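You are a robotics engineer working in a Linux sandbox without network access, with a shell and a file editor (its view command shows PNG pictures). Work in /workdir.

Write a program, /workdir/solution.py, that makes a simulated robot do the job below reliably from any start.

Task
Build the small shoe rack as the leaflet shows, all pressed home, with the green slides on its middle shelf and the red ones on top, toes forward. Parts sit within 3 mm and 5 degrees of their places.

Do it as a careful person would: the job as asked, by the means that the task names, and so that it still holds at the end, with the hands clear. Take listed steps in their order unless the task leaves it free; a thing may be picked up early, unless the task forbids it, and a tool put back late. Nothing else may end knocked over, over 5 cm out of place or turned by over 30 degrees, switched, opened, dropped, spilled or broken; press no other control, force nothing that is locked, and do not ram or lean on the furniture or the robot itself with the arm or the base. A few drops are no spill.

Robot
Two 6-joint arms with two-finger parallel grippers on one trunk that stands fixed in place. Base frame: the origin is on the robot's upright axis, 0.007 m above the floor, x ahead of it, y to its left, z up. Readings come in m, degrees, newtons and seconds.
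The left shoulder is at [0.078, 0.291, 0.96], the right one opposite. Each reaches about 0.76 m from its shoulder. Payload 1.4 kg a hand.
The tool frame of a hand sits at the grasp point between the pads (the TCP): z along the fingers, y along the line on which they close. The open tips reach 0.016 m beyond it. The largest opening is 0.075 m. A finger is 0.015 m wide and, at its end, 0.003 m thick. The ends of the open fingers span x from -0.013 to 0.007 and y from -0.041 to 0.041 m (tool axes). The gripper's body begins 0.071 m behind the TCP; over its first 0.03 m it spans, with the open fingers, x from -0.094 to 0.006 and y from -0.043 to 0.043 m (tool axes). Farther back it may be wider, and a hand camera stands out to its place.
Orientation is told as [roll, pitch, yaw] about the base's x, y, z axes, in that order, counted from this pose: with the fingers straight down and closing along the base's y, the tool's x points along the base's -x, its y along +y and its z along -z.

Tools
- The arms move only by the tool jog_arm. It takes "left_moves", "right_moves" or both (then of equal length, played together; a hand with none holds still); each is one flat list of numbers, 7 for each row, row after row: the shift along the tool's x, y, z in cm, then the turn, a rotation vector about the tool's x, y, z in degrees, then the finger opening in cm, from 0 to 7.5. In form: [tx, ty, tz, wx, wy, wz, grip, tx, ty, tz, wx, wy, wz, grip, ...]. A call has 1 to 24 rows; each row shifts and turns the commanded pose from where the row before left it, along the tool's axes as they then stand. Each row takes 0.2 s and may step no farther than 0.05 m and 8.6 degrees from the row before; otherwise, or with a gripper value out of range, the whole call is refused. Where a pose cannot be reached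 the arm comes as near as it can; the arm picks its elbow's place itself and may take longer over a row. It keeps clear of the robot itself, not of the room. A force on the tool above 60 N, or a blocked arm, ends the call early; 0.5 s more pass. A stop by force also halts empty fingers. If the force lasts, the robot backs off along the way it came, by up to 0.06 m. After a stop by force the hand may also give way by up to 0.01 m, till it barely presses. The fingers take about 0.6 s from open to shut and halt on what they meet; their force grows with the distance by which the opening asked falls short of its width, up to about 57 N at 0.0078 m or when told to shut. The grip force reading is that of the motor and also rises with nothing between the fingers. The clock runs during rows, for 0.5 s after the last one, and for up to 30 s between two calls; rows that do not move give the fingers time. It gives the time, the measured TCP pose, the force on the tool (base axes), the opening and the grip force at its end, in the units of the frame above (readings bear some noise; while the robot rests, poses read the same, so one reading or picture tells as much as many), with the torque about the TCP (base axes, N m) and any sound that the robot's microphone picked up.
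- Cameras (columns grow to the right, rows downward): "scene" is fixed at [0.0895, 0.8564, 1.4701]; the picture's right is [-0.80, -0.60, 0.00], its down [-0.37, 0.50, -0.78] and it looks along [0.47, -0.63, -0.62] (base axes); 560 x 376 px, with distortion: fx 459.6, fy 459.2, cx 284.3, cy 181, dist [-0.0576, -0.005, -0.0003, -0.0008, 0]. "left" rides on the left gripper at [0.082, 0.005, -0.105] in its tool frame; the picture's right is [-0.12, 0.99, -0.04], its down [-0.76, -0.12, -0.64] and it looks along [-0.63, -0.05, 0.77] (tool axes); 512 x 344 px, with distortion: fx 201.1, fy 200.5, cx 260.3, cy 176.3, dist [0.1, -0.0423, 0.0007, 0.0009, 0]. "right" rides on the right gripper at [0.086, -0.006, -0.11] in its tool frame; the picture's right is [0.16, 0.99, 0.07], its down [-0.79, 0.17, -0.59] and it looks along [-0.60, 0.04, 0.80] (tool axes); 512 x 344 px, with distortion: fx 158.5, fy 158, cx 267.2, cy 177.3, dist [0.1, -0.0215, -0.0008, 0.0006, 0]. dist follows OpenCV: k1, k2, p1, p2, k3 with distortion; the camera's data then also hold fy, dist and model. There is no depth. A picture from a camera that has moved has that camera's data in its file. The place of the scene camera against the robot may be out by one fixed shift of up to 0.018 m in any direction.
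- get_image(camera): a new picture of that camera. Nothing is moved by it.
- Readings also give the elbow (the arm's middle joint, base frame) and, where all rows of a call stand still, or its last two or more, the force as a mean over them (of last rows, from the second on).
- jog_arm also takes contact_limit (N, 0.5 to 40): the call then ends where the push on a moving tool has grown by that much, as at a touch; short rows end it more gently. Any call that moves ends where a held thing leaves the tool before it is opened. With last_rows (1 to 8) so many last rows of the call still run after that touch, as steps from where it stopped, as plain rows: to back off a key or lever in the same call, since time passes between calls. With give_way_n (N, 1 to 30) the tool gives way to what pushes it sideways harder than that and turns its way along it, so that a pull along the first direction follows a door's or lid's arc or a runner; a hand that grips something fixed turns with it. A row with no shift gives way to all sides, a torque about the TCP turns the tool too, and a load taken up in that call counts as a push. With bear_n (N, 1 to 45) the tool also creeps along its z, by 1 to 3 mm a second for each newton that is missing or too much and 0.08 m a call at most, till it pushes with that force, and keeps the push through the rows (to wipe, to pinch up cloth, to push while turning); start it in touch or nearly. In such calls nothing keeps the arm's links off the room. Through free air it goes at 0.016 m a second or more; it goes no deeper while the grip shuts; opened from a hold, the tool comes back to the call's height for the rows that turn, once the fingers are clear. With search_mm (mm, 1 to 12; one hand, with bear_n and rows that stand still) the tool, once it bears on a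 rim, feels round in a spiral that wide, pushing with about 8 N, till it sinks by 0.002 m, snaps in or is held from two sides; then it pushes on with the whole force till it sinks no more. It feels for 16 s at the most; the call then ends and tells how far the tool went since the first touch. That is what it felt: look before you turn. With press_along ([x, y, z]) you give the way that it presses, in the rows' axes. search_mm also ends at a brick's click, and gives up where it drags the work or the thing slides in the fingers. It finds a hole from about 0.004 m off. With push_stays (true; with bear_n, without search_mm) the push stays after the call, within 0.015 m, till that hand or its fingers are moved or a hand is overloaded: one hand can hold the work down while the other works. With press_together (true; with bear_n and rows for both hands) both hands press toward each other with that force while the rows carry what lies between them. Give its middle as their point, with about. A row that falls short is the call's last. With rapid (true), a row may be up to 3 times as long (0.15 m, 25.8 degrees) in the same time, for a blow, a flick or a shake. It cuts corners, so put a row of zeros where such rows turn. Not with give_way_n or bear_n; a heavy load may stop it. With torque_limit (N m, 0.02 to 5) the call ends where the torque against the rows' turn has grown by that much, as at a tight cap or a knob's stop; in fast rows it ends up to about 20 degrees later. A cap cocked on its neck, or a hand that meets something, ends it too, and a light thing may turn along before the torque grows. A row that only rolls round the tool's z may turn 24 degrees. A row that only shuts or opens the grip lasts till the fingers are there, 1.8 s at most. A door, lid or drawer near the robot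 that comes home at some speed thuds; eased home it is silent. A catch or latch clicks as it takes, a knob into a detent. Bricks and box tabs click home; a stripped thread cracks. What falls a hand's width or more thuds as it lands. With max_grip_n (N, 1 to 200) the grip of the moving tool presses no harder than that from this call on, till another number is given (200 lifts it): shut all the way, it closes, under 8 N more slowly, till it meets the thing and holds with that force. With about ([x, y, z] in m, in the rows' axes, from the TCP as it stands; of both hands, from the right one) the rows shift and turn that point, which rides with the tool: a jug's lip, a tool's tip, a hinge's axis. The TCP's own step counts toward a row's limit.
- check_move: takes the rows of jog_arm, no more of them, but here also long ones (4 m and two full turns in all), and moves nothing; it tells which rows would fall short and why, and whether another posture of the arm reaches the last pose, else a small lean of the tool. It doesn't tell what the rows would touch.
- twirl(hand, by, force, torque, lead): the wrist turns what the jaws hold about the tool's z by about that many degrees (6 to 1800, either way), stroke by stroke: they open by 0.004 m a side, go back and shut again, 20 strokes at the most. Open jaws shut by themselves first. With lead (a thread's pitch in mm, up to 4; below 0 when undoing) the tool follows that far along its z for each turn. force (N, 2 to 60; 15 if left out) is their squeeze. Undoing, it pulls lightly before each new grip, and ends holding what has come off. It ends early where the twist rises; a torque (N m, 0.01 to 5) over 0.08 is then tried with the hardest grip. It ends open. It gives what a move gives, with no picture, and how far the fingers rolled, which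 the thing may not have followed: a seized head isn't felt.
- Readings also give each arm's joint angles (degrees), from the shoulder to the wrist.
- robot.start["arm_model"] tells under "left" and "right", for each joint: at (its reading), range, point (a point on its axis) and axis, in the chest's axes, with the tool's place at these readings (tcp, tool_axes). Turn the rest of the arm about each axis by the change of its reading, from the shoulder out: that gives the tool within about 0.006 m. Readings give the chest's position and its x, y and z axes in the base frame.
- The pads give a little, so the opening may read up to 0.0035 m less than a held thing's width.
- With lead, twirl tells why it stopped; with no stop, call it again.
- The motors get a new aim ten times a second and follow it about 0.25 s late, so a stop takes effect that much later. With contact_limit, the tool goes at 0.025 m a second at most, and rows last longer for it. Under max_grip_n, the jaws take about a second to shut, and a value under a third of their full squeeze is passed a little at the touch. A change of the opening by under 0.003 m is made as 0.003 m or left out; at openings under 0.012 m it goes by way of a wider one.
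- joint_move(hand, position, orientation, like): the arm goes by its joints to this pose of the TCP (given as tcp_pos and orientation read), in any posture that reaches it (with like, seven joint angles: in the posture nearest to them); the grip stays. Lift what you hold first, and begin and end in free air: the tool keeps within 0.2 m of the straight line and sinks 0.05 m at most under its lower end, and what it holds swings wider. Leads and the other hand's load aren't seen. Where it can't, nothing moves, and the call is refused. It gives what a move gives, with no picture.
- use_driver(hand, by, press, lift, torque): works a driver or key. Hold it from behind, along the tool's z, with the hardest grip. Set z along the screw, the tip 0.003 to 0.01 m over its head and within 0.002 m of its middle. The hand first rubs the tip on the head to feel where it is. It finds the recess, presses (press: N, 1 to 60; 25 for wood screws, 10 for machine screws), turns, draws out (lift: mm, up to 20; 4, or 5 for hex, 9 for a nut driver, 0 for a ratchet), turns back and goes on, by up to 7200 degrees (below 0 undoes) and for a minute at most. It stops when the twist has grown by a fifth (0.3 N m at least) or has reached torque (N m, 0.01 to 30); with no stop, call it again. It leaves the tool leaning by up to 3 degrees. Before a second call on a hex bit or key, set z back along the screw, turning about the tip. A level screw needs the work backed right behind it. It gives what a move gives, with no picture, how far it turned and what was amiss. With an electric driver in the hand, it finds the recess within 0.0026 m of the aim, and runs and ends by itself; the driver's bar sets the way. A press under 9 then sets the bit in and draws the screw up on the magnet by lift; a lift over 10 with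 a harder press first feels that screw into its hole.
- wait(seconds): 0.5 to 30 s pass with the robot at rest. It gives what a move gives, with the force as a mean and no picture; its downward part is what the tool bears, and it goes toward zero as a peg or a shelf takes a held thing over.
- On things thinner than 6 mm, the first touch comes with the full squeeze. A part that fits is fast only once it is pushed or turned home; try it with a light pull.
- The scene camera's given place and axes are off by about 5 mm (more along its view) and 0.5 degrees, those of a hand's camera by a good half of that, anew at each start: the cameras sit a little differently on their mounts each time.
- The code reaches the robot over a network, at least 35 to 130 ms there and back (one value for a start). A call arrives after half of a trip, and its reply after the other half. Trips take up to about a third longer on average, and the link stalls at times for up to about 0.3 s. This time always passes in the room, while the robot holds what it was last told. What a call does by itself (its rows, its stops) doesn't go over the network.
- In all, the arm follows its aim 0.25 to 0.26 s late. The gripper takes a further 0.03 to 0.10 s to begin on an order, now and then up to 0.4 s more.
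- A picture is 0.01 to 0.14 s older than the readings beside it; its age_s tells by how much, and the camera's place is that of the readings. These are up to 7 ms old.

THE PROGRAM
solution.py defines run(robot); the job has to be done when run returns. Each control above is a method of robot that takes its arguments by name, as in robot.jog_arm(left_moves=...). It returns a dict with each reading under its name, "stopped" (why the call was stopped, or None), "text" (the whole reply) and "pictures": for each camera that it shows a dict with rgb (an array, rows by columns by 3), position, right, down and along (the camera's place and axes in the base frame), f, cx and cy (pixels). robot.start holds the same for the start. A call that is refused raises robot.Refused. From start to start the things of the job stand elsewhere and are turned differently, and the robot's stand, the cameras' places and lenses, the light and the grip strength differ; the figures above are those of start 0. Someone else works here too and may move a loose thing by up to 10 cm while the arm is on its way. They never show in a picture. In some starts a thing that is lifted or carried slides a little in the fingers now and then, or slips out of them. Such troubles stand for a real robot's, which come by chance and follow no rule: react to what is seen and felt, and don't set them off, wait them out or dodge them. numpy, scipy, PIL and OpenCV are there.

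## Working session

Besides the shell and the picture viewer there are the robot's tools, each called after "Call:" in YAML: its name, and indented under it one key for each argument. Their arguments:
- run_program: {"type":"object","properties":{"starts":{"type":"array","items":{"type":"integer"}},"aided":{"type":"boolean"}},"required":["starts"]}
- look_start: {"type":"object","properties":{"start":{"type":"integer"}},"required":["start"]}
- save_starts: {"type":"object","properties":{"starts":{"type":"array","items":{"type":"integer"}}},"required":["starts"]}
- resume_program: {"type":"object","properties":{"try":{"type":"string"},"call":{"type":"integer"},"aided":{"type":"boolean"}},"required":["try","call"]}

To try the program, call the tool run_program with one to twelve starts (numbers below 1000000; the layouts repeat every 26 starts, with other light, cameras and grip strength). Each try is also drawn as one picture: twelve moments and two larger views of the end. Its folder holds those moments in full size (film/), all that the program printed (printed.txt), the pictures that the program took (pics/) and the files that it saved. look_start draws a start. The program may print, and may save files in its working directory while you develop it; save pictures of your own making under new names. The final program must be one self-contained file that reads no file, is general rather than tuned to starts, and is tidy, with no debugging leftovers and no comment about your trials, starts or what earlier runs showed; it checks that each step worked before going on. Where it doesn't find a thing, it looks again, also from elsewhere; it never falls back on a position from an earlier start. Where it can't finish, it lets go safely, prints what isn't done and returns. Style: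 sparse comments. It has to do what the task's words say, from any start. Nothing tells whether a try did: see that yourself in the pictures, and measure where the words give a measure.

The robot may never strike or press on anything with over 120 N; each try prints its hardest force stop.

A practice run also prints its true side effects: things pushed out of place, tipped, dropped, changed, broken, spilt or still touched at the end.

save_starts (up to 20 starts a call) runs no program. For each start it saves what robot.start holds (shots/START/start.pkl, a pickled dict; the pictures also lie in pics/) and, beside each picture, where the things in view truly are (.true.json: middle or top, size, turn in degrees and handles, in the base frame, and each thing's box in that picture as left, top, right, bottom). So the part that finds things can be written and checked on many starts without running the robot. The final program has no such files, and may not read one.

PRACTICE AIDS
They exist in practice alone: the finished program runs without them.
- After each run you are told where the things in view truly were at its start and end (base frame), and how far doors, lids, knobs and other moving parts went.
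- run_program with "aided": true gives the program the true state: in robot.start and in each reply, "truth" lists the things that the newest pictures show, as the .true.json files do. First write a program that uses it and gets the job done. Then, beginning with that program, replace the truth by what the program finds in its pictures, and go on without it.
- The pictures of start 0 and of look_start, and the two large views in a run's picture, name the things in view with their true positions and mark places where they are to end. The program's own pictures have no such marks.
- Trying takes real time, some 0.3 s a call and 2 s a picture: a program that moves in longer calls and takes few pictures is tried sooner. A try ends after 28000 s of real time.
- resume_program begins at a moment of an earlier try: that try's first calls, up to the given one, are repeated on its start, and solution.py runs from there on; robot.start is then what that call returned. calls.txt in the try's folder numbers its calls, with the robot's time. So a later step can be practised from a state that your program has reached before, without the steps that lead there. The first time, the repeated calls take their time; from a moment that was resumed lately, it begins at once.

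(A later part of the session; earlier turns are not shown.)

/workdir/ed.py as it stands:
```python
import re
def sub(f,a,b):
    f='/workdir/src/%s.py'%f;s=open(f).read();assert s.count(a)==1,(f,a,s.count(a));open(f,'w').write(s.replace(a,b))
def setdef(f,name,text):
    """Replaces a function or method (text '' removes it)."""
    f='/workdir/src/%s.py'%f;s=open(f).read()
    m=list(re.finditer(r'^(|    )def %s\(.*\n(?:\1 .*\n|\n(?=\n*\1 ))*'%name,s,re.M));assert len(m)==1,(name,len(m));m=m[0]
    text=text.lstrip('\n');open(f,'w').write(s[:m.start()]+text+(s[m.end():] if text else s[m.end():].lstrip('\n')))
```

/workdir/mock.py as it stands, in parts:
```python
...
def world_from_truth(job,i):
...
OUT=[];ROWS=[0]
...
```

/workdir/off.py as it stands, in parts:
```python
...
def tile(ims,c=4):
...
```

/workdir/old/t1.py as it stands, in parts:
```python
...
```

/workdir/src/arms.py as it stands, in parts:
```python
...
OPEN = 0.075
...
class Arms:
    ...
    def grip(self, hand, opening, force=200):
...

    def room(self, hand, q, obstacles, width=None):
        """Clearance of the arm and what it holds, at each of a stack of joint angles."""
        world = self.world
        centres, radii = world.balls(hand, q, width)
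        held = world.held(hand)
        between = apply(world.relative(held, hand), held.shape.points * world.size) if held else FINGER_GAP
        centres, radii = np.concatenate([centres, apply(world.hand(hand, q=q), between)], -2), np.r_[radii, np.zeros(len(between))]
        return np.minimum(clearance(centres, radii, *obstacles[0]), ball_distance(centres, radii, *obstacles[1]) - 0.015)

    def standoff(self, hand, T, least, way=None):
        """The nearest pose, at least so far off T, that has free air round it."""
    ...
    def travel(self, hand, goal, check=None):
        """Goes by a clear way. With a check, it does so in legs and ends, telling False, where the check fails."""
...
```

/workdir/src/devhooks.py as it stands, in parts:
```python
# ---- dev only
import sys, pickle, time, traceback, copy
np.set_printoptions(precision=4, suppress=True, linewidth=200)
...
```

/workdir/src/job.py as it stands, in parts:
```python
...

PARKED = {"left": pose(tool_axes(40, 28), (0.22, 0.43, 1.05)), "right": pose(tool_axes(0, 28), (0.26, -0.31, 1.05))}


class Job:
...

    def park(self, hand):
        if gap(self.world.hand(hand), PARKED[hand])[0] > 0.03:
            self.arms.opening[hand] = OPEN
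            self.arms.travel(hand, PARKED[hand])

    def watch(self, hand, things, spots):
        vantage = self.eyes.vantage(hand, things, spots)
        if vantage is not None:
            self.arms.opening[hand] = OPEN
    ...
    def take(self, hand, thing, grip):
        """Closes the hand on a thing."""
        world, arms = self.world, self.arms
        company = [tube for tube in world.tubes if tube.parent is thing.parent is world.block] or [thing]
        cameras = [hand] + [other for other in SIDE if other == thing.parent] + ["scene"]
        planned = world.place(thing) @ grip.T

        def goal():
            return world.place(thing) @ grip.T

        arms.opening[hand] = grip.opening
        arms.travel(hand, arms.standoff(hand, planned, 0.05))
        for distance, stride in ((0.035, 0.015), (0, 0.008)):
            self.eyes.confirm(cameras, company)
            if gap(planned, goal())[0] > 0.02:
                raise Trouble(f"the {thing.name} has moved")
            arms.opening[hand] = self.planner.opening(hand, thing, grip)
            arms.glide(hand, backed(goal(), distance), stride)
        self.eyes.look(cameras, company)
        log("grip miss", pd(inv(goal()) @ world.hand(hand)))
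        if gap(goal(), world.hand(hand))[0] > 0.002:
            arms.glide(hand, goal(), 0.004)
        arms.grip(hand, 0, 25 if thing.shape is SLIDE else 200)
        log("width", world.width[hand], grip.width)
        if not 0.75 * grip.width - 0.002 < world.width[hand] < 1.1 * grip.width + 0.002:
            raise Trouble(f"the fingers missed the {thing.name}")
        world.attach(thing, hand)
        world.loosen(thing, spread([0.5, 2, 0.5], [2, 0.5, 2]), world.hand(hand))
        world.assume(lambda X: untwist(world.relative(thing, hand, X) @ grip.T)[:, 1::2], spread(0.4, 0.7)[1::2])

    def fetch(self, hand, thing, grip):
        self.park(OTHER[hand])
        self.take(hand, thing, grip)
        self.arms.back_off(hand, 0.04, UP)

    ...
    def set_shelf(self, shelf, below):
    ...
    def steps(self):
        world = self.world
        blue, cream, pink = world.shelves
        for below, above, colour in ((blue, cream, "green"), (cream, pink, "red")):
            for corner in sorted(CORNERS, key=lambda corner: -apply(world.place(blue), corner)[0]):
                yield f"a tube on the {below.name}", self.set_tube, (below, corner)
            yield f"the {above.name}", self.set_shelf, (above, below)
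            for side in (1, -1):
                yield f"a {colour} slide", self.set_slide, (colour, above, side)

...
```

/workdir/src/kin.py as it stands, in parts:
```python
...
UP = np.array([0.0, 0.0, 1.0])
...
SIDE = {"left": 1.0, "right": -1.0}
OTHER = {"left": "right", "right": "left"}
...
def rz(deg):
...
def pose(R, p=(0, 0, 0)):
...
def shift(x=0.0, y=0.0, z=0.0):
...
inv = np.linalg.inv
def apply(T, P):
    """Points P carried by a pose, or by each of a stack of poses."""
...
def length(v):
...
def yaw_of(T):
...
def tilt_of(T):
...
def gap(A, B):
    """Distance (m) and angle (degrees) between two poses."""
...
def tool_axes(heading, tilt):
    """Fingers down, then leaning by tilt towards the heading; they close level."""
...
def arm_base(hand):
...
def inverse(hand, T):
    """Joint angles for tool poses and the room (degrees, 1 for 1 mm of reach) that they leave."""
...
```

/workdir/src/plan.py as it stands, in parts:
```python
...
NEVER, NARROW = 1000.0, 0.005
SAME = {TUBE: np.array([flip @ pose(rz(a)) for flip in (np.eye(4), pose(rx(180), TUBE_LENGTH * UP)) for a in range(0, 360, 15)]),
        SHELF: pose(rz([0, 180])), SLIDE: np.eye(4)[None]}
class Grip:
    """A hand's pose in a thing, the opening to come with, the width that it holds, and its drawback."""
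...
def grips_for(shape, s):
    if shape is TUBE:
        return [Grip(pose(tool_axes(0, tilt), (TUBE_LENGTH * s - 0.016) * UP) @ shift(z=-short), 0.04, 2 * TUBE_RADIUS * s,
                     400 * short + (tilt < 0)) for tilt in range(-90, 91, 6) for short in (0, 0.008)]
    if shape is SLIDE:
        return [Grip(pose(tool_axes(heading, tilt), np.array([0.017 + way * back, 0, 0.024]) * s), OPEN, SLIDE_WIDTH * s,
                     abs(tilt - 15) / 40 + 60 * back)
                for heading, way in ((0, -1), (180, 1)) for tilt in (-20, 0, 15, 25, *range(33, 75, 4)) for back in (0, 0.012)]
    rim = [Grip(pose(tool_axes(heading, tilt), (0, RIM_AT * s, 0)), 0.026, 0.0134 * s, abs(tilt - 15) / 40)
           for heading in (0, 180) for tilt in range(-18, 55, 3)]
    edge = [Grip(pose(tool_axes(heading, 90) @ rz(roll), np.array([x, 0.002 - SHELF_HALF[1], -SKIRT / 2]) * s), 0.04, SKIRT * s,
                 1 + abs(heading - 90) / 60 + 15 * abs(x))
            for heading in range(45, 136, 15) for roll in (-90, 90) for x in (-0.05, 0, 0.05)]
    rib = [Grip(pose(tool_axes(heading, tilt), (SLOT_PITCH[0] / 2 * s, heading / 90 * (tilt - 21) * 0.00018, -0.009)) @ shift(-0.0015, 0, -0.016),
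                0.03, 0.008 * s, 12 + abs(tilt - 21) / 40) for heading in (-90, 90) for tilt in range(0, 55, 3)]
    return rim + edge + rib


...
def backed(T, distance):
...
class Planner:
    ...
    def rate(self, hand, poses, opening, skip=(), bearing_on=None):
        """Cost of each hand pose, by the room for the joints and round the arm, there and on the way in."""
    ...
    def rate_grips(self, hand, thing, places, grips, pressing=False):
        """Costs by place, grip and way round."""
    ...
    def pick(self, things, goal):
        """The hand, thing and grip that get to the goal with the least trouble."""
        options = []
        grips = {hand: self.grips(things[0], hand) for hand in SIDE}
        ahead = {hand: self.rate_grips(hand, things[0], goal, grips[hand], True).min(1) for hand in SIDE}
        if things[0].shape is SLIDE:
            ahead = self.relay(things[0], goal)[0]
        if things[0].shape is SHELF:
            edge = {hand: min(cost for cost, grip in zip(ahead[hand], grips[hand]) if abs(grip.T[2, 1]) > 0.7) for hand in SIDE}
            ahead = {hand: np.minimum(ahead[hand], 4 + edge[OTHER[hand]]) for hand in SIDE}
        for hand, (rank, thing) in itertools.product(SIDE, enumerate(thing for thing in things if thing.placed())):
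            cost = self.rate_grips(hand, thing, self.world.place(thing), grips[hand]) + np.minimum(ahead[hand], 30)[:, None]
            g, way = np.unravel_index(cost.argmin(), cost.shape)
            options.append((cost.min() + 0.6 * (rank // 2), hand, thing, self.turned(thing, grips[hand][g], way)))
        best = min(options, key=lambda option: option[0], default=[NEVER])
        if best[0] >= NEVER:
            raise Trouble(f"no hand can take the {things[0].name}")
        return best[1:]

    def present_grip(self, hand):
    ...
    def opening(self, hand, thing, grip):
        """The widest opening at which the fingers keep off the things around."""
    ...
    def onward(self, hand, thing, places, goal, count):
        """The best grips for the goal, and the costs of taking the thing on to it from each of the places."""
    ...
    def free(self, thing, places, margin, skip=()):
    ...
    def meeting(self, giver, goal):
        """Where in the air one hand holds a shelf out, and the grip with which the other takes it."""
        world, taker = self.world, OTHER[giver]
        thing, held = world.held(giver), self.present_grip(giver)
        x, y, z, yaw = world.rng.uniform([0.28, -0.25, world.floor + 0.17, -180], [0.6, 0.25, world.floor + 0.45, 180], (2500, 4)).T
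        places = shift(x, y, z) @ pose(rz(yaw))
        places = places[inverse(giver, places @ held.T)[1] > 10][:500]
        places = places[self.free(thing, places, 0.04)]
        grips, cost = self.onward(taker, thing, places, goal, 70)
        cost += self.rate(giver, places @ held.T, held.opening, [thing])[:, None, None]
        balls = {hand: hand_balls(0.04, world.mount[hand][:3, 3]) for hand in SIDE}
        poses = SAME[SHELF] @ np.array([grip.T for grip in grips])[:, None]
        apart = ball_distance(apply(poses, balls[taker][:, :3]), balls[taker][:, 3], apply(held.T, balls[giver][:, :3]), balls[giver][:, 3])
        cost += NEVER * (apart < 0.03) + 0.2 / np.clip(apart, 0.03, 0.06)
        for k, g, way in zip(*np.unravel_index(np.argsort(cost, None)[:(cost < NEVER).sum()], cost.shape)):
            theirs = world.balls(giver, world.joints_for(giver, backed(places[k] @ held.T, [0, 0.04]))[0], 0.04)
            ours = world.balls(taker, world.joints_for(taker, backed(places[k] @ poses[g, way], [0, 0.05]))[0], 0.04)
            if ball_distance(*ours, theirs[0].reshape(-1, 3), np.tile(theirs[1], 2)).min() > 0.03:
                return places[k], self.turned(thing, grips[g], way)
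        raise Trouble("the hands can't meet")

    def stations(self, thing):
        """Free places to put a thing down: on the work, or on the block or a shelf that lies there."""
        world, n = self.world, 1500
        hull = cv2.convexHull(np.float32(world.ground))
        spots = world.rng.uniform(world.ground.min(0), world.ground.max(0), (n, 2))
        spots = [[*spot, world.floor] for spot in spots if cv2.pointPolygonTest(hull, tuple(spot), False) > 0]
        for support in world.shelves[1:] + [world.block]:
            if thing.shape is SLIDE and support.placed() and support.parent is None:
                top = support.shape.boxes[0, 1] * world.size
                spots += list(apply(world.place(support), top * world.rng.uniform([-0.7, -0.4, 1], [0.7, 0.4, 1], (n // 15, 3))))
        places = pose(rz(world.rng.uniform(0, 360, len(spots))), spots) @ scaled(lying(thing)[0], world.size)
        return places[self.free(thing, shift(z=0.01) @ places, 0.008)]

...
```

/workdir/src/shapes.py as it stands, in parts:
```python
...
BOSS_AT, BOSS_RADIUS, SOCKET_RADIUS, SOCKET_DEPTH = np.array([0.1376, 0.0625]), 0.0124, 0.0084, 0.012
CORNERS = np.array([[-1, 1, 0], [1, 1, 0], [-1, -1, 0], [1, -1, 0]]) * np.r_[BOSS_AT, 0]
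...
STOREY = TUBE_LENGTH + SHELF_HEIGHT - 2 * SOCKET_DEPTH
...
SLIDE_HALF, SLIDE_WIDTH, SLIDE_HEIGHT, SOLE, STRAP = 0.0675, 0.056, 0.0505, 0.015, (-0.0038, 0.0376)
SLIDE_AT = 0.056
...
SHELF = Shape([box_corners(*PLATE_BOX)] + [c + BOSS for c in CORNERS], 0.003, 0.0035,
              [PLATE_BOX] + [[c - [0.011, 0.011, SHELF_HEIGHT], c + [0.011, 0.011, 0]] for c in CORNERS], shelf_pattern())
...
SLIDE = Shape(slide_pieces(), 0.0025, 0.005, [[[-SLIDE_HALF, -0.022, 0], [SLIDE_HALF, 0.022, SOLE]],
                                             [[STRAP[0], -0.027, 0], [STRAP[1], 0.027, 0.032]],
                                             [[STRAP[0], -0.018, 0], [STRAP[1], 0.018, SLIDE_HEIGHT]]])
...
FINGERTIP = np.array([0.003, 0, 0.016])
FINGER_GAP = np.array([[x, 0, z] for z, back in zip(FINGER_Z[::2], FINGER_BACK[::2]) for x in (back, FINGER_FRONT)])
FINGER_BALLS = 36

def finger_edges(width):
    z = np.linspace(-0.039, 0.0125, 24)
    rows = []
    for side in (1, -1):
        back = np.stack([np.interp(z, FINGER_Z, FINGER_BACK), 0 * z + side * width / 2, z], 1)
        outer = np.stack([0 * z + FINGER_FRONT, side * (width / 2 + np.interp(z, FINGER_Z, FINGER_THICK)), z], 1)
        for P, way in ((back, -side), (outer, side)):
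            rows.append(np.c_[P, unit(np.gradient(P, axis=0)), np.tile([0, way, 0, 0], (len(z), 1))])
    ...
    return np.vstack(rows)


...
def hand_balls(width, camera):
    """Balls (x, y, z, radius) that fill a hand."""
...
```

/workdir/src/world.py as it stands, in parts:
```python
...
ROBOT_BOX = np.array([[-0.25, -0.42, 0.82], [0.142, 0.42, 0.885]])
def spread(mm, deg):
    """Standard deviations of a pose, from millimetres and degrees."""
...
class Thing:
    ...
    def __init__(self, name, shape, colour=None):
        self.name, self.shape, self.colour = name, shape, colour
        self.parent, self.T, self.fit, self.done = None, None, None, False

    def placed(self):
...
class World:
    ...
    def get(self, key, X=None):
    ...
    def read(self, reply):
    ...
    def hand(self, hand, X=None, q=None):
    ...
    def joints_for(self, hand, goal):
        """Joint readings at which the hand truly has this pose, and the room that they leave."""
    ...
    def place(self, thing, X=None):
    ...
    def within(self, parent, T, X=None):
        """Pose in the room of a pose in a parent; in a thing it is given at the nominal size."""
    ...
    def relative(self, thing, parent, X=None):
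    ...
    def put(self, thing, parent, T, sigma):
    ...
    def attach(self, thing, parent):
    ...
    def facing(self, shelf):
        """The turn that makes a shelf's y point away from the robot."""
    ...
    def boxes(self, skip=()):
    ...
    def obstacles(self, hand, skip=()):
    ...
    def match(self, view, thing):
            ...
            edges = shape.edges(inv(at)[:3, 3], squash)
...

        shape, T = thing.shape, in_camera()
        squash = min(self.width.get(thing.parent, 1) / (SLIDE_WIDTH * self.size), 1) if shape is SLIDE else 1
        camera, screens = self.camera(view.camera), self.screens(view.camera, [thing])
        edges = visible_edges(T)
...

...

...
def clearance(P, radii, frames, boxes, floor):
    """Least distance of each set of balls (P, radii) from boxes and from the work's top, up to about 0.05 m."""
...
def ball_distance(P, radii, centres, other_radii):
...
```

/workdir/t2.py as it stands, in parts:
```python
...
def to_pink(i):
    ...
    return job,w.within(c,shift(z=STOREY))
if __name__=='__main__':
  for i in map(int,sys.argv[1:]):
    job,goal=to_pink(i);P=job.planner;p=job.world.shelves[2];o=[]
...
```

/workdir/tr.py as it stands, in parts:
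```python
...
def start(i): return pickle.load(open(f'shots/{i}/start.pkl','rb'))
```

```bash
cd /workdir && cat > /tmp/a.py <<'E'
exec(open('t2.py').read().split("if __name__=")[0])
for i in (6,8,9,11,17,10,21):
    job,goal=to_pink(i);self=job.planner;world=job.world;p=world.shelves[2]
    giver,_,g=self.pick([p],goal);taker=OTHER[giver];world.put(p,giver,inv(g.T),spread(1,1));world.width[giver]=.012
    thing, held = world.held(giver), self.present_grip(giver);o=[]
    x, y, z, yaw = world.rng.uniform([0.2, -0.45, world.floor + 0.12, -180], [0.6, 0.45, world.floor + 0.45, 180], (6000, 4)).T
    places = shift(x, y, z) @ pose(rz(yaw))
    places = places[inverse(giver, places @ held.T)[1] > 10];o+=[len(places)]
    places = places[self.free(thing, places, 0.03)];o+=[len(places)]
    c=self.rate(giver, places @ held.T, held.opening, [thing]);places=places[c<NEVER];o+=[len(places)]
    grips, cost = self.onward(taker, thing, places, goal, 70);o+=[(cost<NEVER).any((1,2)).sum()]
    balls = {hand: hand_balls(0.04, world.mount[hand][:3, 3]) for hand in SIDE}
    poses = SAME[SHELF] @ np.array([grip.T for grip in grips])[:, None]
    apart = ball_distance(apply(poses, balls[taker][:, :3]), balls[taker][:, 3], apply(held.T, balls[giver][:, :3]), balls[giver][:, 3])
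    cost += NEVER * (apart < 0.03);o+=[(cost<NEVER).any((1,2)).sum(),(cost<NEVER).sum()];ok=[]
    for k, g, way in zip(*np.unravel_index(np.argsort(cost, None)[:min(400,(cost < NEVER).sum())], cost.shape)):
        theirs = world.balls(giver, world.joints_for(giver, backed(places[k] @ held.T, [0, 0.04]))[0], 0.04)
        ours = world.balls(taker, world.joints_for(taker, backed(places[k] @ poses[g, way], [0, 0.05]))[0], 0.04)
        if ball_distance(*ours, theirs[0].reshape(-1, 3), np.tile(theirs[1], 2)).min() > 0.03: ok.append((k,cost[k,g,way]))
    print(i,giver,round(180-tilt_of(held.T)),o,len(dict(ok)),[(*places[k,:3,3].round(2).tolist(),round(yaw_of(places[k]@held.T))) for k in list(dict(ok))[:5]])
E
timeout 500 python /tmp/a.py | sed 's/np.int64//g'
```

```text
6 right 15 [570, 27, 16, (13), (10), (58)] 9 [(0.23, -0.05, 1.03, -121), (0.25, -0.29, 0.98, -175), (0.23, -0.29, 0.99, 172), (0.22, -0.12, 0.97, -105), (0.31, -0.34, 0.98, 178)]Traceback (most recent call last):
  File "/tmp/a.py", line 3, in <module>
    job,goal=to_pink(i);self=job.planner;world=job.world;p=world.shelves[2]
             ~~~~~~~^^^
  File "<string>", line 3, in to_pink
  File "<string>", line 9, in world_from_truth
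TypeError: 'Thing' object is not callable
```

```bash
cd /workdir && python - <<'E'
from ed import *
sub('plan','''[0.28, -0.25, world.floor + 0.17, -180], [0.6, 0.25, world.floor + 0.45, 180], (2500, 4)).T
        places = shift(x, y, z) @ pose(rz(yaw))
        places = places[inverse(giver, places @ held.T)[1] > 10][:500]
        places = places[self.free(thing, places, 0.04)]
''','''[0.22, -0.4, world.floor + 0.14, -180], [0.6, 0.4, world.floor + 0.42, 180], (60000, 4)).T
        places = shift(x, y, z) @ pose(rz(yaw))
        places = places[(inverse(giver, places @ held.T)[1] > 10) & (apply(places, CORNERS)[..., 0].min(1) > ROBOT_BOX[1, 0])]
        places = places[self.free(thing, places, 0.03)][:500]
''')
sub('plan','''        cost += self.rate(giver, places @ held.T, held.opening, [thing])[:, None, None]
''','''        cost += (self.rate(giver, places @ held.T, held.opening, [thing]) + ~self.free(thing, places, 0.05))[:, None, None]
''')
setdef('arms','room','''
    def room(self, hand, q, obstacles, width=None):
        """Clearance of the arm and what it holds, at each of a stack of joint angles."""
        world, held = self.world, self.world.held(hand)
        centres, radii = world.balls(hand, q, width)
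        load = apply(world.hand(hand, q=q), apply(world.relative(held, hand), held.shape.points * world.size) if held else FINGER_GAP)
        own = length(load[..., None, :] - centres[..., None, UPPER_ARM_BALLS, :]).min((-1, -2)) - 0.05
        centres, radii = np.concatenate([centres, load], -2), np.r_[radii, np.zeros(load.shape[-2])]
        return np.min([own, clearance(centres, radii, *obstacles[0]), ball_distance(centres, radii, *obstacles[1]) - 0.015], 0)
''')
sub('shapes','FINGER_BALLS = 36','FINGER_BALLS, UPPER_ARM_BALLS = 36, slice(-13, -8)')
E
cat > t6.py <<'E'
exec(open('t2.py').read().split("if __name__=")[0]);exec(open('t1.py').read().split("\n",1)[1].split("for i in map")[0])
for i in map(int,sys.argv[1:]):
    job,goal=to_pink(i);w=job.world;OUT.clear();t=time.time()
    for h in SIDE: w.q[h]=job.arms.aim[h]=inverse(h,PARKED[h])[0]
    try:
        job.set_shelf(w.shelves[2],w.shelves[1]);[job.park(h) for h in SIDE]
    except (SystemExit,Trouble) as e: print(repr(e),[f.name for f in __import__('traceback').extract_tb(e.__traceback__)][2:])
    print(i,OUT,'%.0f'%(time.time()-t),flush=True)
E
timeout 570 python t6.py 6 8 9 11 > /tmp/o1 & timeout 570 python t6.py 17 10 21 ; wait; cat /tmp/o1
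```

```text
Trouble("the hands can't meet") ['fit', 'bring', 'hand_over', 'meeting']
17 ['l35'] 2
10 ['r14', 'l90'] 19
21 ['r14', 'l90'] 9
left [-62.  37. 125. -72. -16. -90.] [ 0.29 -0.27  0.96] yaw -168 tilt 0 0.025 0.025 box 13 ball 38
left [-62.  30. 128. -69.  -5. -90.] [ 0.33 -0.24  0.99] yaw -157 tilt 0 0.021 0.021 box 32 ball 223
left [-62.  23. 131. -65.   6. -90.] [ 0.36 -0.21  1.01] yaw -146 tilt 0 0.002 0.002 box 32 ball 68
left [-62.  16. 134. -61.  17. -90.] [ 0.39 -0.16  1.04] yaw -134 tilt 0 0.004 0.004 box 1 ball 201
left [-61.   9. 137. -57.  29. -90.] [ 0.41 -0.11  1.05] yaw -123 tilt 0 0.009 0.009 box 34 ball 8
left [-61.   3. 141. -54.  40. -90.] [ 0.42 -0.05  1.07] yaw -111 tilt 0 0.028 0.028 box 32 ball 158
left [-61.  -4. 144. -50.  51. -90.] [0.43 0.02 1.08] yaw -100 tilt 0 0.029 0.029 box 32 ball 208
SystemExit() ['fit', 'bring', 'carry', 'travel', 'route']
6 ['r14', 'l90'] 13
8 ['l14', 'r90'] 4
right [ 55.  57.  81. -49.  31.  90.] [0.35 0.37 0.96] yaw 161 tilt 0 0.034 0.034 box 12 ball 36
right [ 56.  49.  89. -49.  16.  90.] [0.39 0.35 0.99] yaw 147 tilt 0 0.026 0.026 box 33 ball 38
right [ 56.  41.  97. -49.   1.  90.] [0.43 0.31 1.02] yaw 133 tilt 0 -0.003 -0.003 box 33 ball 86
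right [ 57.  33. 105. -48. -14.  90.] [0.46 0.25 1.05] yaw 118 tilt 0 -0.002 -0.002 box 31 ball 223
right [ 57.  24. 113. -48. -28.  90.] [0.48 0.18 1.07] yaw 104 tilt 0 0.017 0.017 box 31 ball 100
right [ 58.  16. 121. -48. -43.  90.] [0.49 0.1  1.08] yaw 89 tilt 0 0.031 0.031 box 33 ball 156
right [ 58.   8. 128. -47. -58.  90.] [0.48 0.02 1.09] yaw 75 tilt 0 0.028 0.028 box 31 ball 235
SystemExit() ['fit', 'bring', 'carry', 'travel', 'route']
9 ['l14', 'r90'] 14
left [-59.  43. 110. -64. -12. -90.] [ 0.32 -0.31  0.97] yaw -162 tilt 0 0.034 0.034 box 13 ball 38
left [-58.  36. 115. -61.  -2. -90.] [ 0.36 -0.28  0.99] yaw -150 tilt 0 0.025 0.029 box 34 ball 226
left [-57.  29. 120. -59.   9. -90.] [ 0.4  -0.24  1.02] yaw -138 tilt 0 0.000 0.004 box 34 ball 88
left [-56.  22. 124. -57.  20. -90.] [ 0.43 -0.19  1.04] yaw -127 tilt 0 -0.001 0.003 box 32 ball 84
left [-56.  15. 129. -54.  30. -90.] [ 0.46 -0.13  1.06] yaw -115 tilt 0 0.016 0.016 box 34 ball 0
left [-55.   8. 134. -52.  41. -90.] [ 0.47 -0.07  1.07] yaw -104 tilt 0 0.030 0.030 box 32 ball 158
left [-54.   1. 139. -50.  52. -90.] [0.47 0.   1.08] yaw -92 tilt 0 0.029 0.029 box 32 ball 208
SystemExit() ['fit', 'bring', 'carry', 'travel', 'route']
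11 ['r14', 'l90'] 11
```

```bash
cd /workdir && cat > /tmp/a.py <<'E'
exec(open('t2.py').read().split("if __name__=")[0])
for p in((0.3,.34,1.3),(0.26,.33,1.28),(0.3,.33,1.25)):
  for t in (50,65,80): print(p,t,inverse('left',pose(tool_axes(8,t),p))[0].round())
for i in range(26):
    job,goal=to_pink(i);P=job.planner;w=job.world;p=w.shelves[2];o=[]
    for h in SIDE:
        G=P.grips(p,h);c0=P.rate_grips(h,p,w.place(p),G).min(1);t=[round(180-tilt_of(g.T))*(1 if g.T[2,0]<.01 else -1) for g,c in zip(G,c0) if c<NEVER and g.cost<1.01 and abs(g.T[2,1])<.7]
        o+=[(h[0],min(t),max(t))] if t else []
    print(i,w.place(p)[:2,3].round(2),round(yaw_of(w.place(p))),o,end=' | ')
E
timeout 500 python /tmp/a.py
```

```text
(0.3, 0.34, 1.3) 50 [ 10.   7.  14. 109.  -2.   2.]
(0.3, 0.34, 1.3) 65 [ 11. -18.  56.  77.  -3.   1.]
(0.3, 0.34, 1.3) 80 [ 12. -34.  83.  52.  -4.   1.]
(0.26, 0.33, 1.28) 50 [  9.  -6.  33. 103.  -1.   1.]
(0.26, 0.33, 1.28) 65 [ 10. -28.  67.  76.  -1.   1.]
(0.26, 0.33, 1.28) 80 [ 10. -43.  89.  54.  -2.   0.]
(0.3, 0.33, 1.25) 50 [  7. -12.  55.  87.   1.  -1.]
(0.3, 0.33, 1.25) 65 [  6. -29.  80.  64.   2.  -1.]
(0.3, 0.33, 1.25) 80 [  6. -43. 101.  43.   2.  -0.]
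0 [0.47 0.3 ] -165 [('l', -15, 39)] | 1 [ 0.53 -0.22] -18 [('r', -6, 42)] | 2 [ 0.45 -0.29] -180 [('r', -15, 42)] | 3 [ 0.52 -0.08] 7 [('r', 3, 42)] | 4 [0.59 0.27] -176 [('l', 15, 42)] | 5 [ 0.41 -0.3 ] -15 [('r', -18, 39)] | 6 [ 0.35 -0.21] 173 [('r', -6, 42)] | 7 [ 0.52 -0.31] -161 [('r', 3, 39)] | 8 [0.47 0.27] 166 [('l', -9, 42)] | 9 [0.5  0.28] 165 [('l', -3, 42)] | 10 [ 0.44 -0.16] -173 [('r', -6, 39)] | 11 [ 0.38 -0.23] 180 [('r', -18, 42)] | 12 [ 0.45 -0.31] -163 [('r', -12, 39)] | 13 [ 0.41 -0.24] 164 [('r', -15, 39)] | 14 [0.48 0.08] 177 [('l', -6, 42)] | 15 [0.45 0.37] -163 [('l', -18, 42)] | 16 [ 0.44 -0.29] -177 [('r', -6, 42)] | 17 [ 0.4  -0.08] 176 [('l', 27, 42), ('r', -12, 39)] | 18 [ 0.39 -0.17] -3 [('r', -18, 42)] | 19 [ 0.4  -0.37] -10 [('r', -12, 42)] | 20 [0.53 0.08] 1 [('l', 6, 42)] | 21 [ 0.44 -0.12] -166 [('r', -12, 39)] | 22 [ 0.48 -0.07] -167 [('r', 0, 42)] | 23 [ 0.45 -0.17] 173 [('r', -15, 42)] | 24 [ 0.37 -0.13] 173 [('l', 36, 42), ('r', -9, 39)] | 25 [0.49 0.36] 176 [('l', -6, 42)] | 
```

```bash
cd /workdir && python - <<'E'
from ed import *
sub('plan','4 + edge[OTHER[hand]])','[4 + edge[OTHER[hand]] + 6 * grip.cost for grip in grips[hand]])')
sub('job','''(0.26, -0.31, 1.05))}
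''','''(0.26, -0.31, 1.05))}
RAISED = {hand: pose(tool_axes(5 * side, 72), (0.3, 0.32 * side, 1.28)) for hand, side in SIDE.items()}
''')
setdef('job','park','''
    def park(self, hand):
        carried = self.world.held(OTHER[hand])
        goal = (RAISED if carried and carried.shape is SHELF else PARKED)[hand]
        if gap(self.world.hand(hand), goal)[0] > 0.03:
            self.arms.opening[hand] = OPEN
            self.arms.travel(hand, goal)
''')
E
cat > t7.py <<'E'
exec(open('t2.py').read().split("if __name__=")[0])
def span(P,h,sl,T):
    G=P.grips(sl,h);c=P.rate_grips(h,sl,T,G).min(-1);o=''
    for k,n in enumerate('ht'):
        t=[round(180-tilt_of(g.T))*(1 if g.T[2,0]<.01 else -1) for g,c_ in zip(G,c) if c_<NEVER and (g.T[1,1]<0)==k]
        if t: o+='%s%s%d..%d '%(h[0],n,min(t),max(t))
    return o
for i in map(int,sys.argv[1:]):
    job=Job(type('R',(),dict(start=start(i))));world_from_truth(job,i);w=job.world;P=job.planner;b,c,p=w.shelves;o=[]
    for lv,(lo,up) in enumerate(((b,c),(c,p))):
        T=w.tubes if w.relative(c,w.block)[0,3]<0 or lv else w.tubes[::-1]
        for k,t in enumerate([t for t in T if not t.done][:4]): w.put(t,lo,shift(*CORNERS[k%4]-SOCKET_DEPTH*UP),spread(1,1));t.done=True
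        w.put(up,lo,w.facing(lo)@shift(z=STOREY),spread(1,1))
        o+=['GOAL '+'/ '.join(''.join(span(P,h,w.slides[0],w.within(up,pose(rz(-90),(s*SLIDE_AT,0,0)))) for h in SIDE) for s in(1,-1))]
        for sl in w.slides[2*lv:2*lv+2]:
            if sl.placed(): T=w.place(sl);o+=['(%.2f %.2f %d) '%(*T[:2,3],yaw_of(T))+''.join(span(P,h,sl,T) for h in SIDE)]
    print(i,'|'.join(o))
E
timeout 570 python t6.py 6 9 11 17 18 24 2 22 > /tmp/o1 & timeout 500 python t7.py $(seq 0 25); wait; cat /tmp/o1
```

```text
0 GOAL lt33..73 rt37..73 / lt25..65 rt57..69 |(0.40 0.41 28) lh-20..49 |(0.54 0.46 -178) lt0..49 |GOAL lt53..73 rt57..73 / lt37..73 rt73..73 |(0.45 -0.34 9) rh0..49 |(0.61 -0.32 12) rh25..25 
1 GOAL lt37..65 rt41..65 / lt33..73 |(0.52 0.42 8) lh0..49 |(0.57 -0.36 155) rt15..25 |GOAL lt53..73 rt65..73 / lt49..73 |(0.70 0.39 173) |(0.41 -0.32 16) rh-20..49 
2 GOAL lt53..65 rt33..65 / lt37..73 rt45..73 |(0.40 -0.42 7) rh-20..49 |(0.56 -0.45 -161) rt15..49 |GOAL lt73..73 rt53..73 / lt57..73 rt69..73 |(0.46 0.39 -139) lt-20..53 |(0.59 0.37 12) lh15..33 
3 GOAL lt25..65 rt53..73 / lt15..73 |(0.51 0.58 5) lh25..25 |(0.61 -0.20 1) rh25..25 |GOAL lt49..73 rt73..73 / lt37..73 |(0.44 -0.23 1) rh0..49 |(0.34 0.55 5) lh-20..49 
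4 GOAL lt49..73 rt41..73 / lt33..73 rt61..65 |(0.50 0.42 20) lh0..53 |(0.58 -0.37 -26) rh15..45 |GOAL lt65..73 rt61..73 / lt53..73 |(0.44 -0.36 -14) rh0..49 |(0.67 0.41 -171) lt33..37 
5 GOAL lt49..65 rt15..65 / lt33..73 rt33..73 |(0.44 -0.45 144) rt0..33 |(0.63 0.29 -22) lh25..33 |GOAL lt69..73 rt41..73 / lt53..73 rt57..73 |(0.29 -0.40 167) rt-20..0 |(0.48 0.34 159) lt0..49 
6 GOAL lt15..69 rt15..69 / lt15..73 rt33..73 |(0.37 0.45 -17) lh-20..49 |(0.39 -0.33 -7) rh15..45 |GOAL lt41..73 rt41..73 / lt33..73 rt65..73 |(0.52 0.41 174) lt15..33 |(0.22 -0.33 171) rt-20..-20 
7 GOAL rt25..61 / lt49..73 rt25..73 |(0.43 -0.48 39) rh-20..49 rt-20..0 |(0.54 0.32 20) lh25..45 |GOAL rt41..73 / lt69..73 rt45..73 |(0.38 0.28 171) lt-20..49 |(0.73 -0.42 4) 
8 GOAL lt25..73 rt25..73 / lt25..65 rt49..61 |(0.41 -0.36 169) rt15..25 |(0.63 0.38 -152) lt25..41 |GOAL lt45..73 rt49..73 / lt37..73 |(0.28 -0.34 143) rt-20..0 |(0.44 0.42 172) lt-20..49 
9 GOAL lt25..73 rt25..73 / lt15..61 rt53..61 |(0.24 -0.35 133) rt-20..-20 |(0.38 -0.37 161) rt0..25 |GOAL lt45..73 rt49..73 / lt37..73 |(0.48 0.42 6) lh0..49 |(0.62 0.38 0) lh25..25 
10 GOAL lt25..65 rt33..65 / lt15..73 rt53..73 |(0.50 -0.28 -175) rt0..25 |(0.45 0.47 -155) lt15..49 |GOAL lt45..73 rt53..73 / lt33..73 rt73..73 |(0.30 -0.33 33) rh-20..49 |(0.21 0.48 88) lh-20..49 
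11 GOAL lt33..69 rt15..61 / lt15..73 rt33..73 |(0.37 0.43 -173) lt-20..49 |(0.51 0.41 6) lh15..33 |GOAL lt53..73 rt37..73 / lt37..73 rt57..73 |(0.29 -0.36 -8) rh-20..25 |(0.52 -0.38 3) rh25..49 
12 GOAL rt25..65 / lt33..73 rt25..73 |(0.63 -0.41 55) |(0.48 -0.45 34) rh0..49 |GOAL rt41..73 / lt61..73 rt49..73 |(0.43 0.32 -170) lt15..33 |(0.26 0.29 -157) lt-20..-20 
13 GOAL lt37..65 rt25..69 / lt25..73 rt53..73 |(0.49 0.39 -4) lh0..49 |(0.64 0.36 0) |GOAL lt57..73 rt53..73 / lt49..73 |(0.29 -0.34 -26) rh-20..45 |(0.46 -0.39 -14) rh25..33 
14 GOAL rt15..73 / lt57..69 rt25..65 |(0.58 -0.58 -20) rh33..49 |(0.59 0.21 -174) lt15..45 |GOAL rt37..73 / rt45..73 |(0.40 0.24 169) lt-20..53 |(0.40 -0.57 170) rt0..49 
15 GOAL lt25..73 rt49..73 / lt15..61 |(0.34 0.51 -111) lt-20..49 |(0.39 -0.26 -133) rt-20..49 |GOAL lt37..73 rt65..73 / lt33..73 |(0.51 0.56 -10) lh15..49 |(0.56 -0.24 -10) rh25..45 
16 GOAL lt37..73 rt15..65 / lt25..73 rt33..73 |(0.37 0.36 -164) lt-20..49 |(0.38 -0.42 -160) rt-20..49 |GOAL lt57..73 rt37..73 / lt45..73 rt57..73 |(0.51 0.37 -170) lt0..25 |(0.51 -0.41 -175) rt15..33 
17 GOAL lt15..65 rt41..61 / lt0..73 |(0.31 -0.23 20) rh-20..49 |(0.28 0.54 179) lh-20..-20 lt-20..53 |GOAL lt33..73 rt69..73 / lt25..73 |(0.43 0.55 -13) lh0..53 |(0.48 -0.23 14) rh25..41 
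18 GOAL lt25..65 rt25..69 / lt15..73 rt57..73 |(0.37 0.48 18) lh-20..49 |(0.30 -0.33 58) rh-20..49 rt-20..0 |GOAL lt49..73 rt53..73 / lt37..73 |(0.56 0.44 -178) lt15..33 |(0.47 -0.36 169) rt15..25 
19 GOAL lt53..61 rt15..69 / lt37..73 rt25..73 |(0.41 -0.53 -119) rh-20..37 rt-20..41 |(0.26 -0.49 -34) rh-20..25 |GOAL lt73..73 rt33..73 / lt57..73 rt45..73 |(0.50 0.27 175) lt0..49 |(0.66 0.22 -176) lt25..49 
20 GOAL rt25..73 / rt33..61 |(0.38 0.21 17) lh-20..49 rh41..49 |(0.45 -0.53 -160) rt0..49 |GOAL rt45..73 / rt49..73 |(0.57 0.20 5) lh15..37 |(0.62 -0.56 -147) 
21 GOAL lt15..65 rt25..73 / lt0..73 rt45..73 |(0.19 0.51 -180) lh-20..0 lt-20..53 |(0.56 -0.22 17) rh15..33 |GOAL lt41..73 rt49..73 / lt33..73 rt65..73 |(0.39 -0.27 2) rh-20..49 |(0.36 0.52 7) lh15..45 
22 GOAL lt15..61 rt37..65 / lt0..73 rt65..73 |(0.30 0.55 -158) lt-20..49 |(0.44 -0.22 26) rh0..49 |GOAL lt33..73 rt61..73 / lt25..73 |(0.58 -0.18 -143) rt15..49 |(0.45 0.59 8) lh25..37 
23 GOAL lt33..65 rt41..65 / lt25..73 rt69..73 |(0.54 -0.30 -10) rh25..45 |(0.34 -0.29 175) rt-20..45 |GOAL lt53..73 rt65..73 / lt45..73 |(0.44 0.47 -175) lt0..49 |(0.63 0.44 154) lt25..49 
24 GOAL lt15..65 rt37..65 / lt15..73 rt73..73 |(0.28 -0.26 6) rh-20..25 |(0.50 0.52 5) lh15..25 |GOAL lt37..73 rt65..73 / lt33..73 |(0.43 -0.27 -169) rt15..45 |(0.35 0.52 41) lh-20..49 
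25 GOAL lt25..73 rt49..73 / lt15..65 |(0.34 0.52 -180) lt-20..53 |(0.58 0.49 14) lh25..53 |GOAL lt41..73 rt73..73 / lt37..73 |(0.38 -0.29 8) rh-20..49 |(0.55 -0.29 167) rt15..25 
6 ['r14', 'l90'] 3
9 ['l14', 'r90'] 3
11 ['r14', 'l90'] 4
17 ['r14', 'l90'] 4
18 ['r14', 'l90'] 4
24 ['r14', 'l90'] 3
2 ['r14', 'l90'] 6
22 ['r14', 'l90'] 4
```

```bash
cd /workdir && python - <<'E'
from ed import *
sub('plan','''        return [Grip(pose(tool_axes(heading, tilt), np.array([0.017 + way * back, 0, 0.024]) * s), OPEN, SLIDE_WIDTH * s,
                     abs(tilt - 15) / 40 + 60 * back)
                for heading, way in ((0, -1), (180, 1)) for tilt in (-20, 0, 15, 25, *range(33, 75, 4)) for back in (0, 0.012)]
''','''        strap = [Grip(pose(tool_axes(heading, tilt), np.array([0.017 + way * back, 0, 0.024]) * s), OPEN, SLIDE_WIDTH * s,
                      abs(tilt - 15) / 40 + 60 * back)
                 for heading, way in ((0, -1), (180, 1)) for tilt in (-20, 0, 15, 25, *range(33, 75, 4)) for back in (0, 0.012)]
        sole = [Grip(pose(tool_axes(heading, tilt), (x * s, 0, 0.005)) @ shift(*-FINGERTIP), OPEN, width * s, 8)
                for heading, x, width in ((0, -0.02, 0.047), (0, -0.036, 0.046), (180, 0.042, 0.054)) for tilt in range(20, 56, 5)]
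        return strap + sole
''')
sub('plan','support.placed() and support.parent is None:','support.placed() and not any(tube.parent is support and tube.done for tube in world.tubes):')
sub('plan','''            if thing.shape is SLIDE and support.placed() and not any(tube.parent is support and tube.done for tube in world.tubes):
''','''            covered = any(tube.done and tube.parent is support for tube in world.tubes)
            if thing.shape is SLIDE and support.placed() and not covered:
''')
sub('plan','on the work, or on the block or a shelf that lies there.','on the work, on the block or on a shelf.')
sub('world','''        squash = min(self.width.get(thing.parent, 1) / (SLIDE_WIDTH * self.size), 1) if shape is SLIDE else 1
''','''        squash = thing.squash if thing.parent in SIDE else 1.0
''')
sub('world','self.parent, self.T, self.fit, self.done = None, None, None, False','self.parent, self.T, self.fit, self.done, self.squash = None, None, None, False, 1.0')
sub('job','''        world.attach(thing, hand)
''','''        if thing.shape is SLIDE:
            thing.squash = min(world.width[hand] / grip.width, 1)
        world.attach(thing, hand)
''')
sub('job','''            self.park(OTHER[hand])
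            way =''','''            things = [world.held(hand)]
            self.park(OTHER[hand])
            way =''')
sub('job','''            for side in (1, -1):
''','''            for side in sorted((1, -1), key=lambda side: -reach([side * SLIDE_AT, 0, 0])):
''')
sub('job','''        blue, cream, pink = world.shelves
''','''        blue, cream, pink = world.shelves

        def reach(spot):
            return min(length(apply(world.place(blue) @ world.facing(blue), spot) - arm_base(hand)) for hand in SIDE)

''')
E
cat > t8.py <<'E'
exec(open('t2.py').read().split("if __name__=")[0])
for i in map(int,sys.argv[1:]):
    job=Job(type('R',(),dict(start=start(i))));world_from_truth(job,i);w=job.world;b,c,p=w.shelves;OUT.clear();t0=time.time()
    for h in SIDE: w.q[h]=job.arms.aim[h]=inverse(h,PARKED[h])[0]
    for name,f,a in job.steps():
        if 'tube' in name:
            t=[t for t in (w.tubes if w.relative(c,w.block)[0,3]<0 else w.tubes[::-1]) if not t.done][0];w.put(t,a[0],shift(*a[1]-SOCKET_DEPTH*UP),spread(1,1));t.done=True
        elif 'slide' not in name: w.put(a[0],a[1],w.facing(a[1])@shift(z=STOREY),spread(1,1))
        else:
            try: f(*a)
            except (Trouble,IndexError) as e: OUT.append('<%s>'%e)
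            OUT.append('|');[job.park(h) for h in SIDE if not w.held(h)]
    print(i,' '.join(OUT),'%.0f'%(time.time()-t0),flush=True)
E
timeout 570 python t8.py $(seq 0 2 25) > /tmp/o1 & timeout 570 python t8.py $(seq 1 2 25) > /tmp/o2; wait; sort -n /tmp/o1 /tmp/o2
```

```text
0 l36 | l0 l25 | r14 l57 | r32 l45 | 53
1 r24 l40 | l14 l41 | l48 | r-20 l56 | 35
2 r48 | r14 r32 | l14 l60 | l24 r56 | 57
3 l24 l25 | r24 l36 | r14 l49 | l14 l45 | 29
4 l0 r48 | r24 l40 | l52 l72 | r14 l56 | 36
5 r32 | l32 r24 | l14 l56 | r0 r48 | 36
6 l14 l25 | r24 l24 | l48 | r-20 l40 | 39
7 r14 r33 | l40 r32 | l14 r48 | r44 r41 | 32
8 l32 | r24 | l44 | r0 l48 | 19
9 r14 l24 | r-20 l32 | l14 l41 | l32 <no clear way for the arm> | 34
10 l32 | r14 l24 | r14 <no clear way for the arm> | l44 | 33
11 l36 | l14 l25 | r14 l56 | r24 l45 | 42
12 r14 l37 | <no hand can take the green slide> | l14 r52 | l-20 r44 | 46
13 l14 l33 | l36 l41 | r14 l53 | r24 l61 | 71
14 l14 r32 | r36 r25 | r48 | l14 r44 | 29
15 l24 | r14 l24 | r24 l44 | l24 l37 | 33
16 l32 | r24 | l48 | r48 | 15
17 l14 | r14 l14 | r24 l44 | l14 <no clear way for the arm> | 59
18 l14 l33 | r14 l24 | l48 | r14 l44 | 39
19 r25 | r14 r15 | l14 r52 | l32 r44 | 39
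20 r36 | l24 r32 | l24 r48 | <no hand can take the red slide> | 24
21 l24 | r24 l44 | r14 l48 | l24 l37 | 29
22 l24 | r14 l49 | r14 l48 | l24 l33 | 22
23 r40 | r24 l24 | l14 l56 | l48 | 26
24 r14 l36 | l14 l15 | r14 l44 | l14 l41 | 30
25 l24 | l32 l25 | r14 l44 | r14 l44 | 61
```

```bash
cd /workdir && cat > /tmp/a.py <<'E'
exec(open('t2.py').read().split("if __name__=")[0])
for i,p in((12,(.63,-.41)),(20,(.62,-.56))):
    job=Job(type('R',(),dict(start=start(i))));world_from_truth(job,i);w=job.world;P=job.planner
    sl=min(w.slides,key=lambda s:length(w.place(s)[:2,3]-p));print(w.place(sl)[:3,3],w.size)
    for g in P.grips(sl,'right'):
        if g.cost==8 and (g.T[1,1]>0)==(i==12):
            T=w.place(sl)@g.T;q,r=inverse('right',T);q2,r2=inverse('right',backed(T,.04));C,R=w.balls('right',q,g.width+.005)
            print(g.T[:3,3].round(3),round(180-tilt_of(g.T)),q.round(),r.round(),r2.round(),clearance(C,R,*w.boxes([s for s in w.slides if s.colour==sl.colour]),0).round(3))
E
python /tmp/a.py; sed -i '1a exec(open("t1.py").read().split("\\n",1)[1].split("for i in map")[0])' t8.py; sed -i 's/except (Trouble,IndexError)/except (Trouble,IndexError,SystemExit)/' t8.py; python t8.py 9 10 17
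```

```text
[ 0.634 -0.411  0.758] 1.0366666666666666
[-0.023  0.     0.021] 20 [-15.  83.  14.  76.  19. -68.] -28.0 -34.0 0.031
[-0.025  0.     0.021] 25 [-16.  83.  14.  74.  24. -69.] -21.0 -27.0 0.035
[-0.026  0.     0.02 ] 30 [-18.  84.  14.  73.  29. -70.] -14.0 -20.0 0.035
[-0.027  0.     0.02 ] 35 [-19.  84.  14.  71.  33. -71.] -7.0 -13.0 0.034
[-0.029  0.     0.019] 40 [-21.  85.  14.  70.  39. -72.] -2.0 -7.0 0.034
[-0.03   0.     0.018] 45 [-22.  79.  27.  61.  44. -72.] 3.0 -1.0 0.032
[-0.031  0.     0.018] 50 [-24.  77.  34.  56.  49. -73.] 8.0 4.0 0.022
[-0.032  0.     0.017] 55 [-25.  76.  38.  52.  54. -73.] 12.0 9.0 0.013
[-0.04   0.     0.021] 20 [-16.  83.  14.  76.  19. -70.] -23.0 -29.0 0.035
[-0.041  0.     0.021] 25 [-18.  83.  14.  75.  24. -71.] -16.0 -22.0 0.035
[-0.043  0.     0.02 ] 30 [-19.  84.  14.  74.  29. -72.] -10.0 -16.0 0.035
[-0.044  0.     0.02 ] 35 [-21.  84.  14.  72.  34. -73.] -5.0 -10.0 0.034
[-0.045  0.     0.019] 40 [-22.  83.  19.  68.  39. -74.] 0.0 -5.0 0.03
[-0.047  0.     0.018] 45 [-24.  78.  29.  62.  44. -74.] 5.0 0.0 0.02
[-0.048  0.     0.018] 50 [-25.  77.  34.  58.  49. -75.] 8.0 5.0 0.01
[-0.049  0.     0.017] 55 [-27.  76.  38.  54.  54. -76.] 11.0 8.0 0.0
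[ 0.622 -0.565  0.76 ] 0.9933333333333333
[ 0.044 -0.     0.021] 20 [-30.  83.  14.  74.  18. -62.] -48.0 -54.0 0.004
[ 0.046 -0.     0.021] 25 [-32.  84.  14.  71.  22. -62.] -38.0 -44.0 0.012
[ 0.047 -0.     0.02 ] 30 [-33.  84.  14.  69.  27. -63.] -28.0 -34.0 0.02
[ 0.048 -0.     0.02 ] 35 [-34.  84.  14.  67.  32. -63.] -19.0 -25.0 0.027
[ 0.05  -0.     0.019] 40 [-36.  85.  14.  64.  37. -63.] -11.0 -16.0 0.034
[ 0.051 -0.     0.018] 45 [-37.  86.  14.  62.  42. -63.] -3.0 -7.0 0.028
[ 0.052 -0.     0.018] 50 [-39.  79.  29.  51.  47. -63.] 5.0 1.0 0.019
[ 0.053 -0.     0.017] 55 [-40.  76.  38.  43.  52. -62.] 12.0 9.0 0.012
left [ 9. 58. 60. 29. -5.  7.] [0.62 0.38 0.78] yaw -0 tilt 0 0.032 0.032 box 1 ball 95
left [-3. 58. 59. 30. -6. 10.] [0.62 0.26 0.78] yaw -15 tilt 0 -0.000 -0.000 box 1 ball 95
left [-15.  59.  58.  30.  -8.  12.] [0.6  0.14 0.78] yaw -30 tilt 0 -0.027 -0.027 box 14 ball 60
left [-27.  60.  57.  31.  -9.  15.] [0.56 0.03 0.78] yaw -45 tilt 0 -0.046 -0.046 box 14 ball 60
left [-39.  60.  56.  32. -11.  17.] [ 0.49 -0.07  0.78] yaw -59 tilt 0 -0.045 -0.045 box 14 ball 63
left [-51.  61.  55.  33. -12.  20.] [ 0.41 -0.15  0.78] yaw -74 tilt 0 -0.039 -0.039 box 18 ball 60
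left [-63.  62.  54.  33. -14.  22.] [ 0.3  -0.22  0.77] yaw -89 tilt 0 0.021 0.040 box 32 ball 47
9 r14 l24 | r-20 l32 | l14 l41 | l32 <> | 35
left [ 39. -28. 111.  69.   1.  -1.] [0.22 0.43 1.05] yaw -140 tilt 152 0.054 0.076 box 0 ball 51
left [ 22. -14. 103.  60.  -3.   2.] [0.33 0.4  1.05] yaw -161 tilt 149 0.054 0.080 box 0 ball 51
left [ 5.  0. 94. 51. -6.  5.] [0.43 0.32 1.04] yaw 178 tilt 146 0.028 0.028 box 14 ball 25
left [-13.  14.  86.  42.  -9.   8.] [0.49 0.18 1.01] yaw 157 tilt 142 -0.016 -0.016 box 14 ball 25
left [-30.  28.  78.  33. -13.  11.] [0.5  0.02 0.97] yaw 136 tilt 138 -0.019 -0.019 box 14 ball 42
left [-47.  42.  70.  24. -16.  14.] [ 0.43 -0.15  0.91] yaw 113 tilt 135 -0.024 -0.024 box 18 ball 61
left [-64.  56.  62.  15. -19.  18.] [ 0.3  -0.28  0.84] yaw 90 tilt 131 0.011 0.020 box 28 ball 73
10 l32 | r14 l24 | r14 <> | l44 | 32
left [ 33.  45.  79.  45. -11.  45.] [0.43 0.55 0.79] yaw -13 tilt 0 0.040 0.066 box 0 ball 51
left [18. 46. 76. 48. -6. 22.] [0.47 0.43 0.79] yaw -5 tilt 5 0.023 0.023 box 1 ball 62
left [ 2. 48. 74. 51. -2. -1.] [0.48 0.31 0.79] yaw 3 tilt 9 -0.034 -0.034 box 36 ball 61
left [-13.  49.  71.  54.   2. -25.] [0.47 0.18 0.79] yaw 11 tilt 10 -0.029 -0.029 box 14 ball 60
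left [-29.  51.  69.  56.   6. -48.] [0.43 0.06 0.79] yaw 20 tilt 9 -0.040 -0.040 box 28 ball 59
left [-44.  52.  67.  59.  11. -71.] [ 0.37 -0.04  0.78] yaw 27 tilt 5 -0.020 -0.020 box 9 ball 38
left [-60.  54.  64.  62.  15. -94.] [ 0.29 -0.12  0.78] yaw 34 tilt 0 0.030 0.040 box 0 ball 47
17 l14 | r14 l14 | r24 l44 | l14 <> | 59
```

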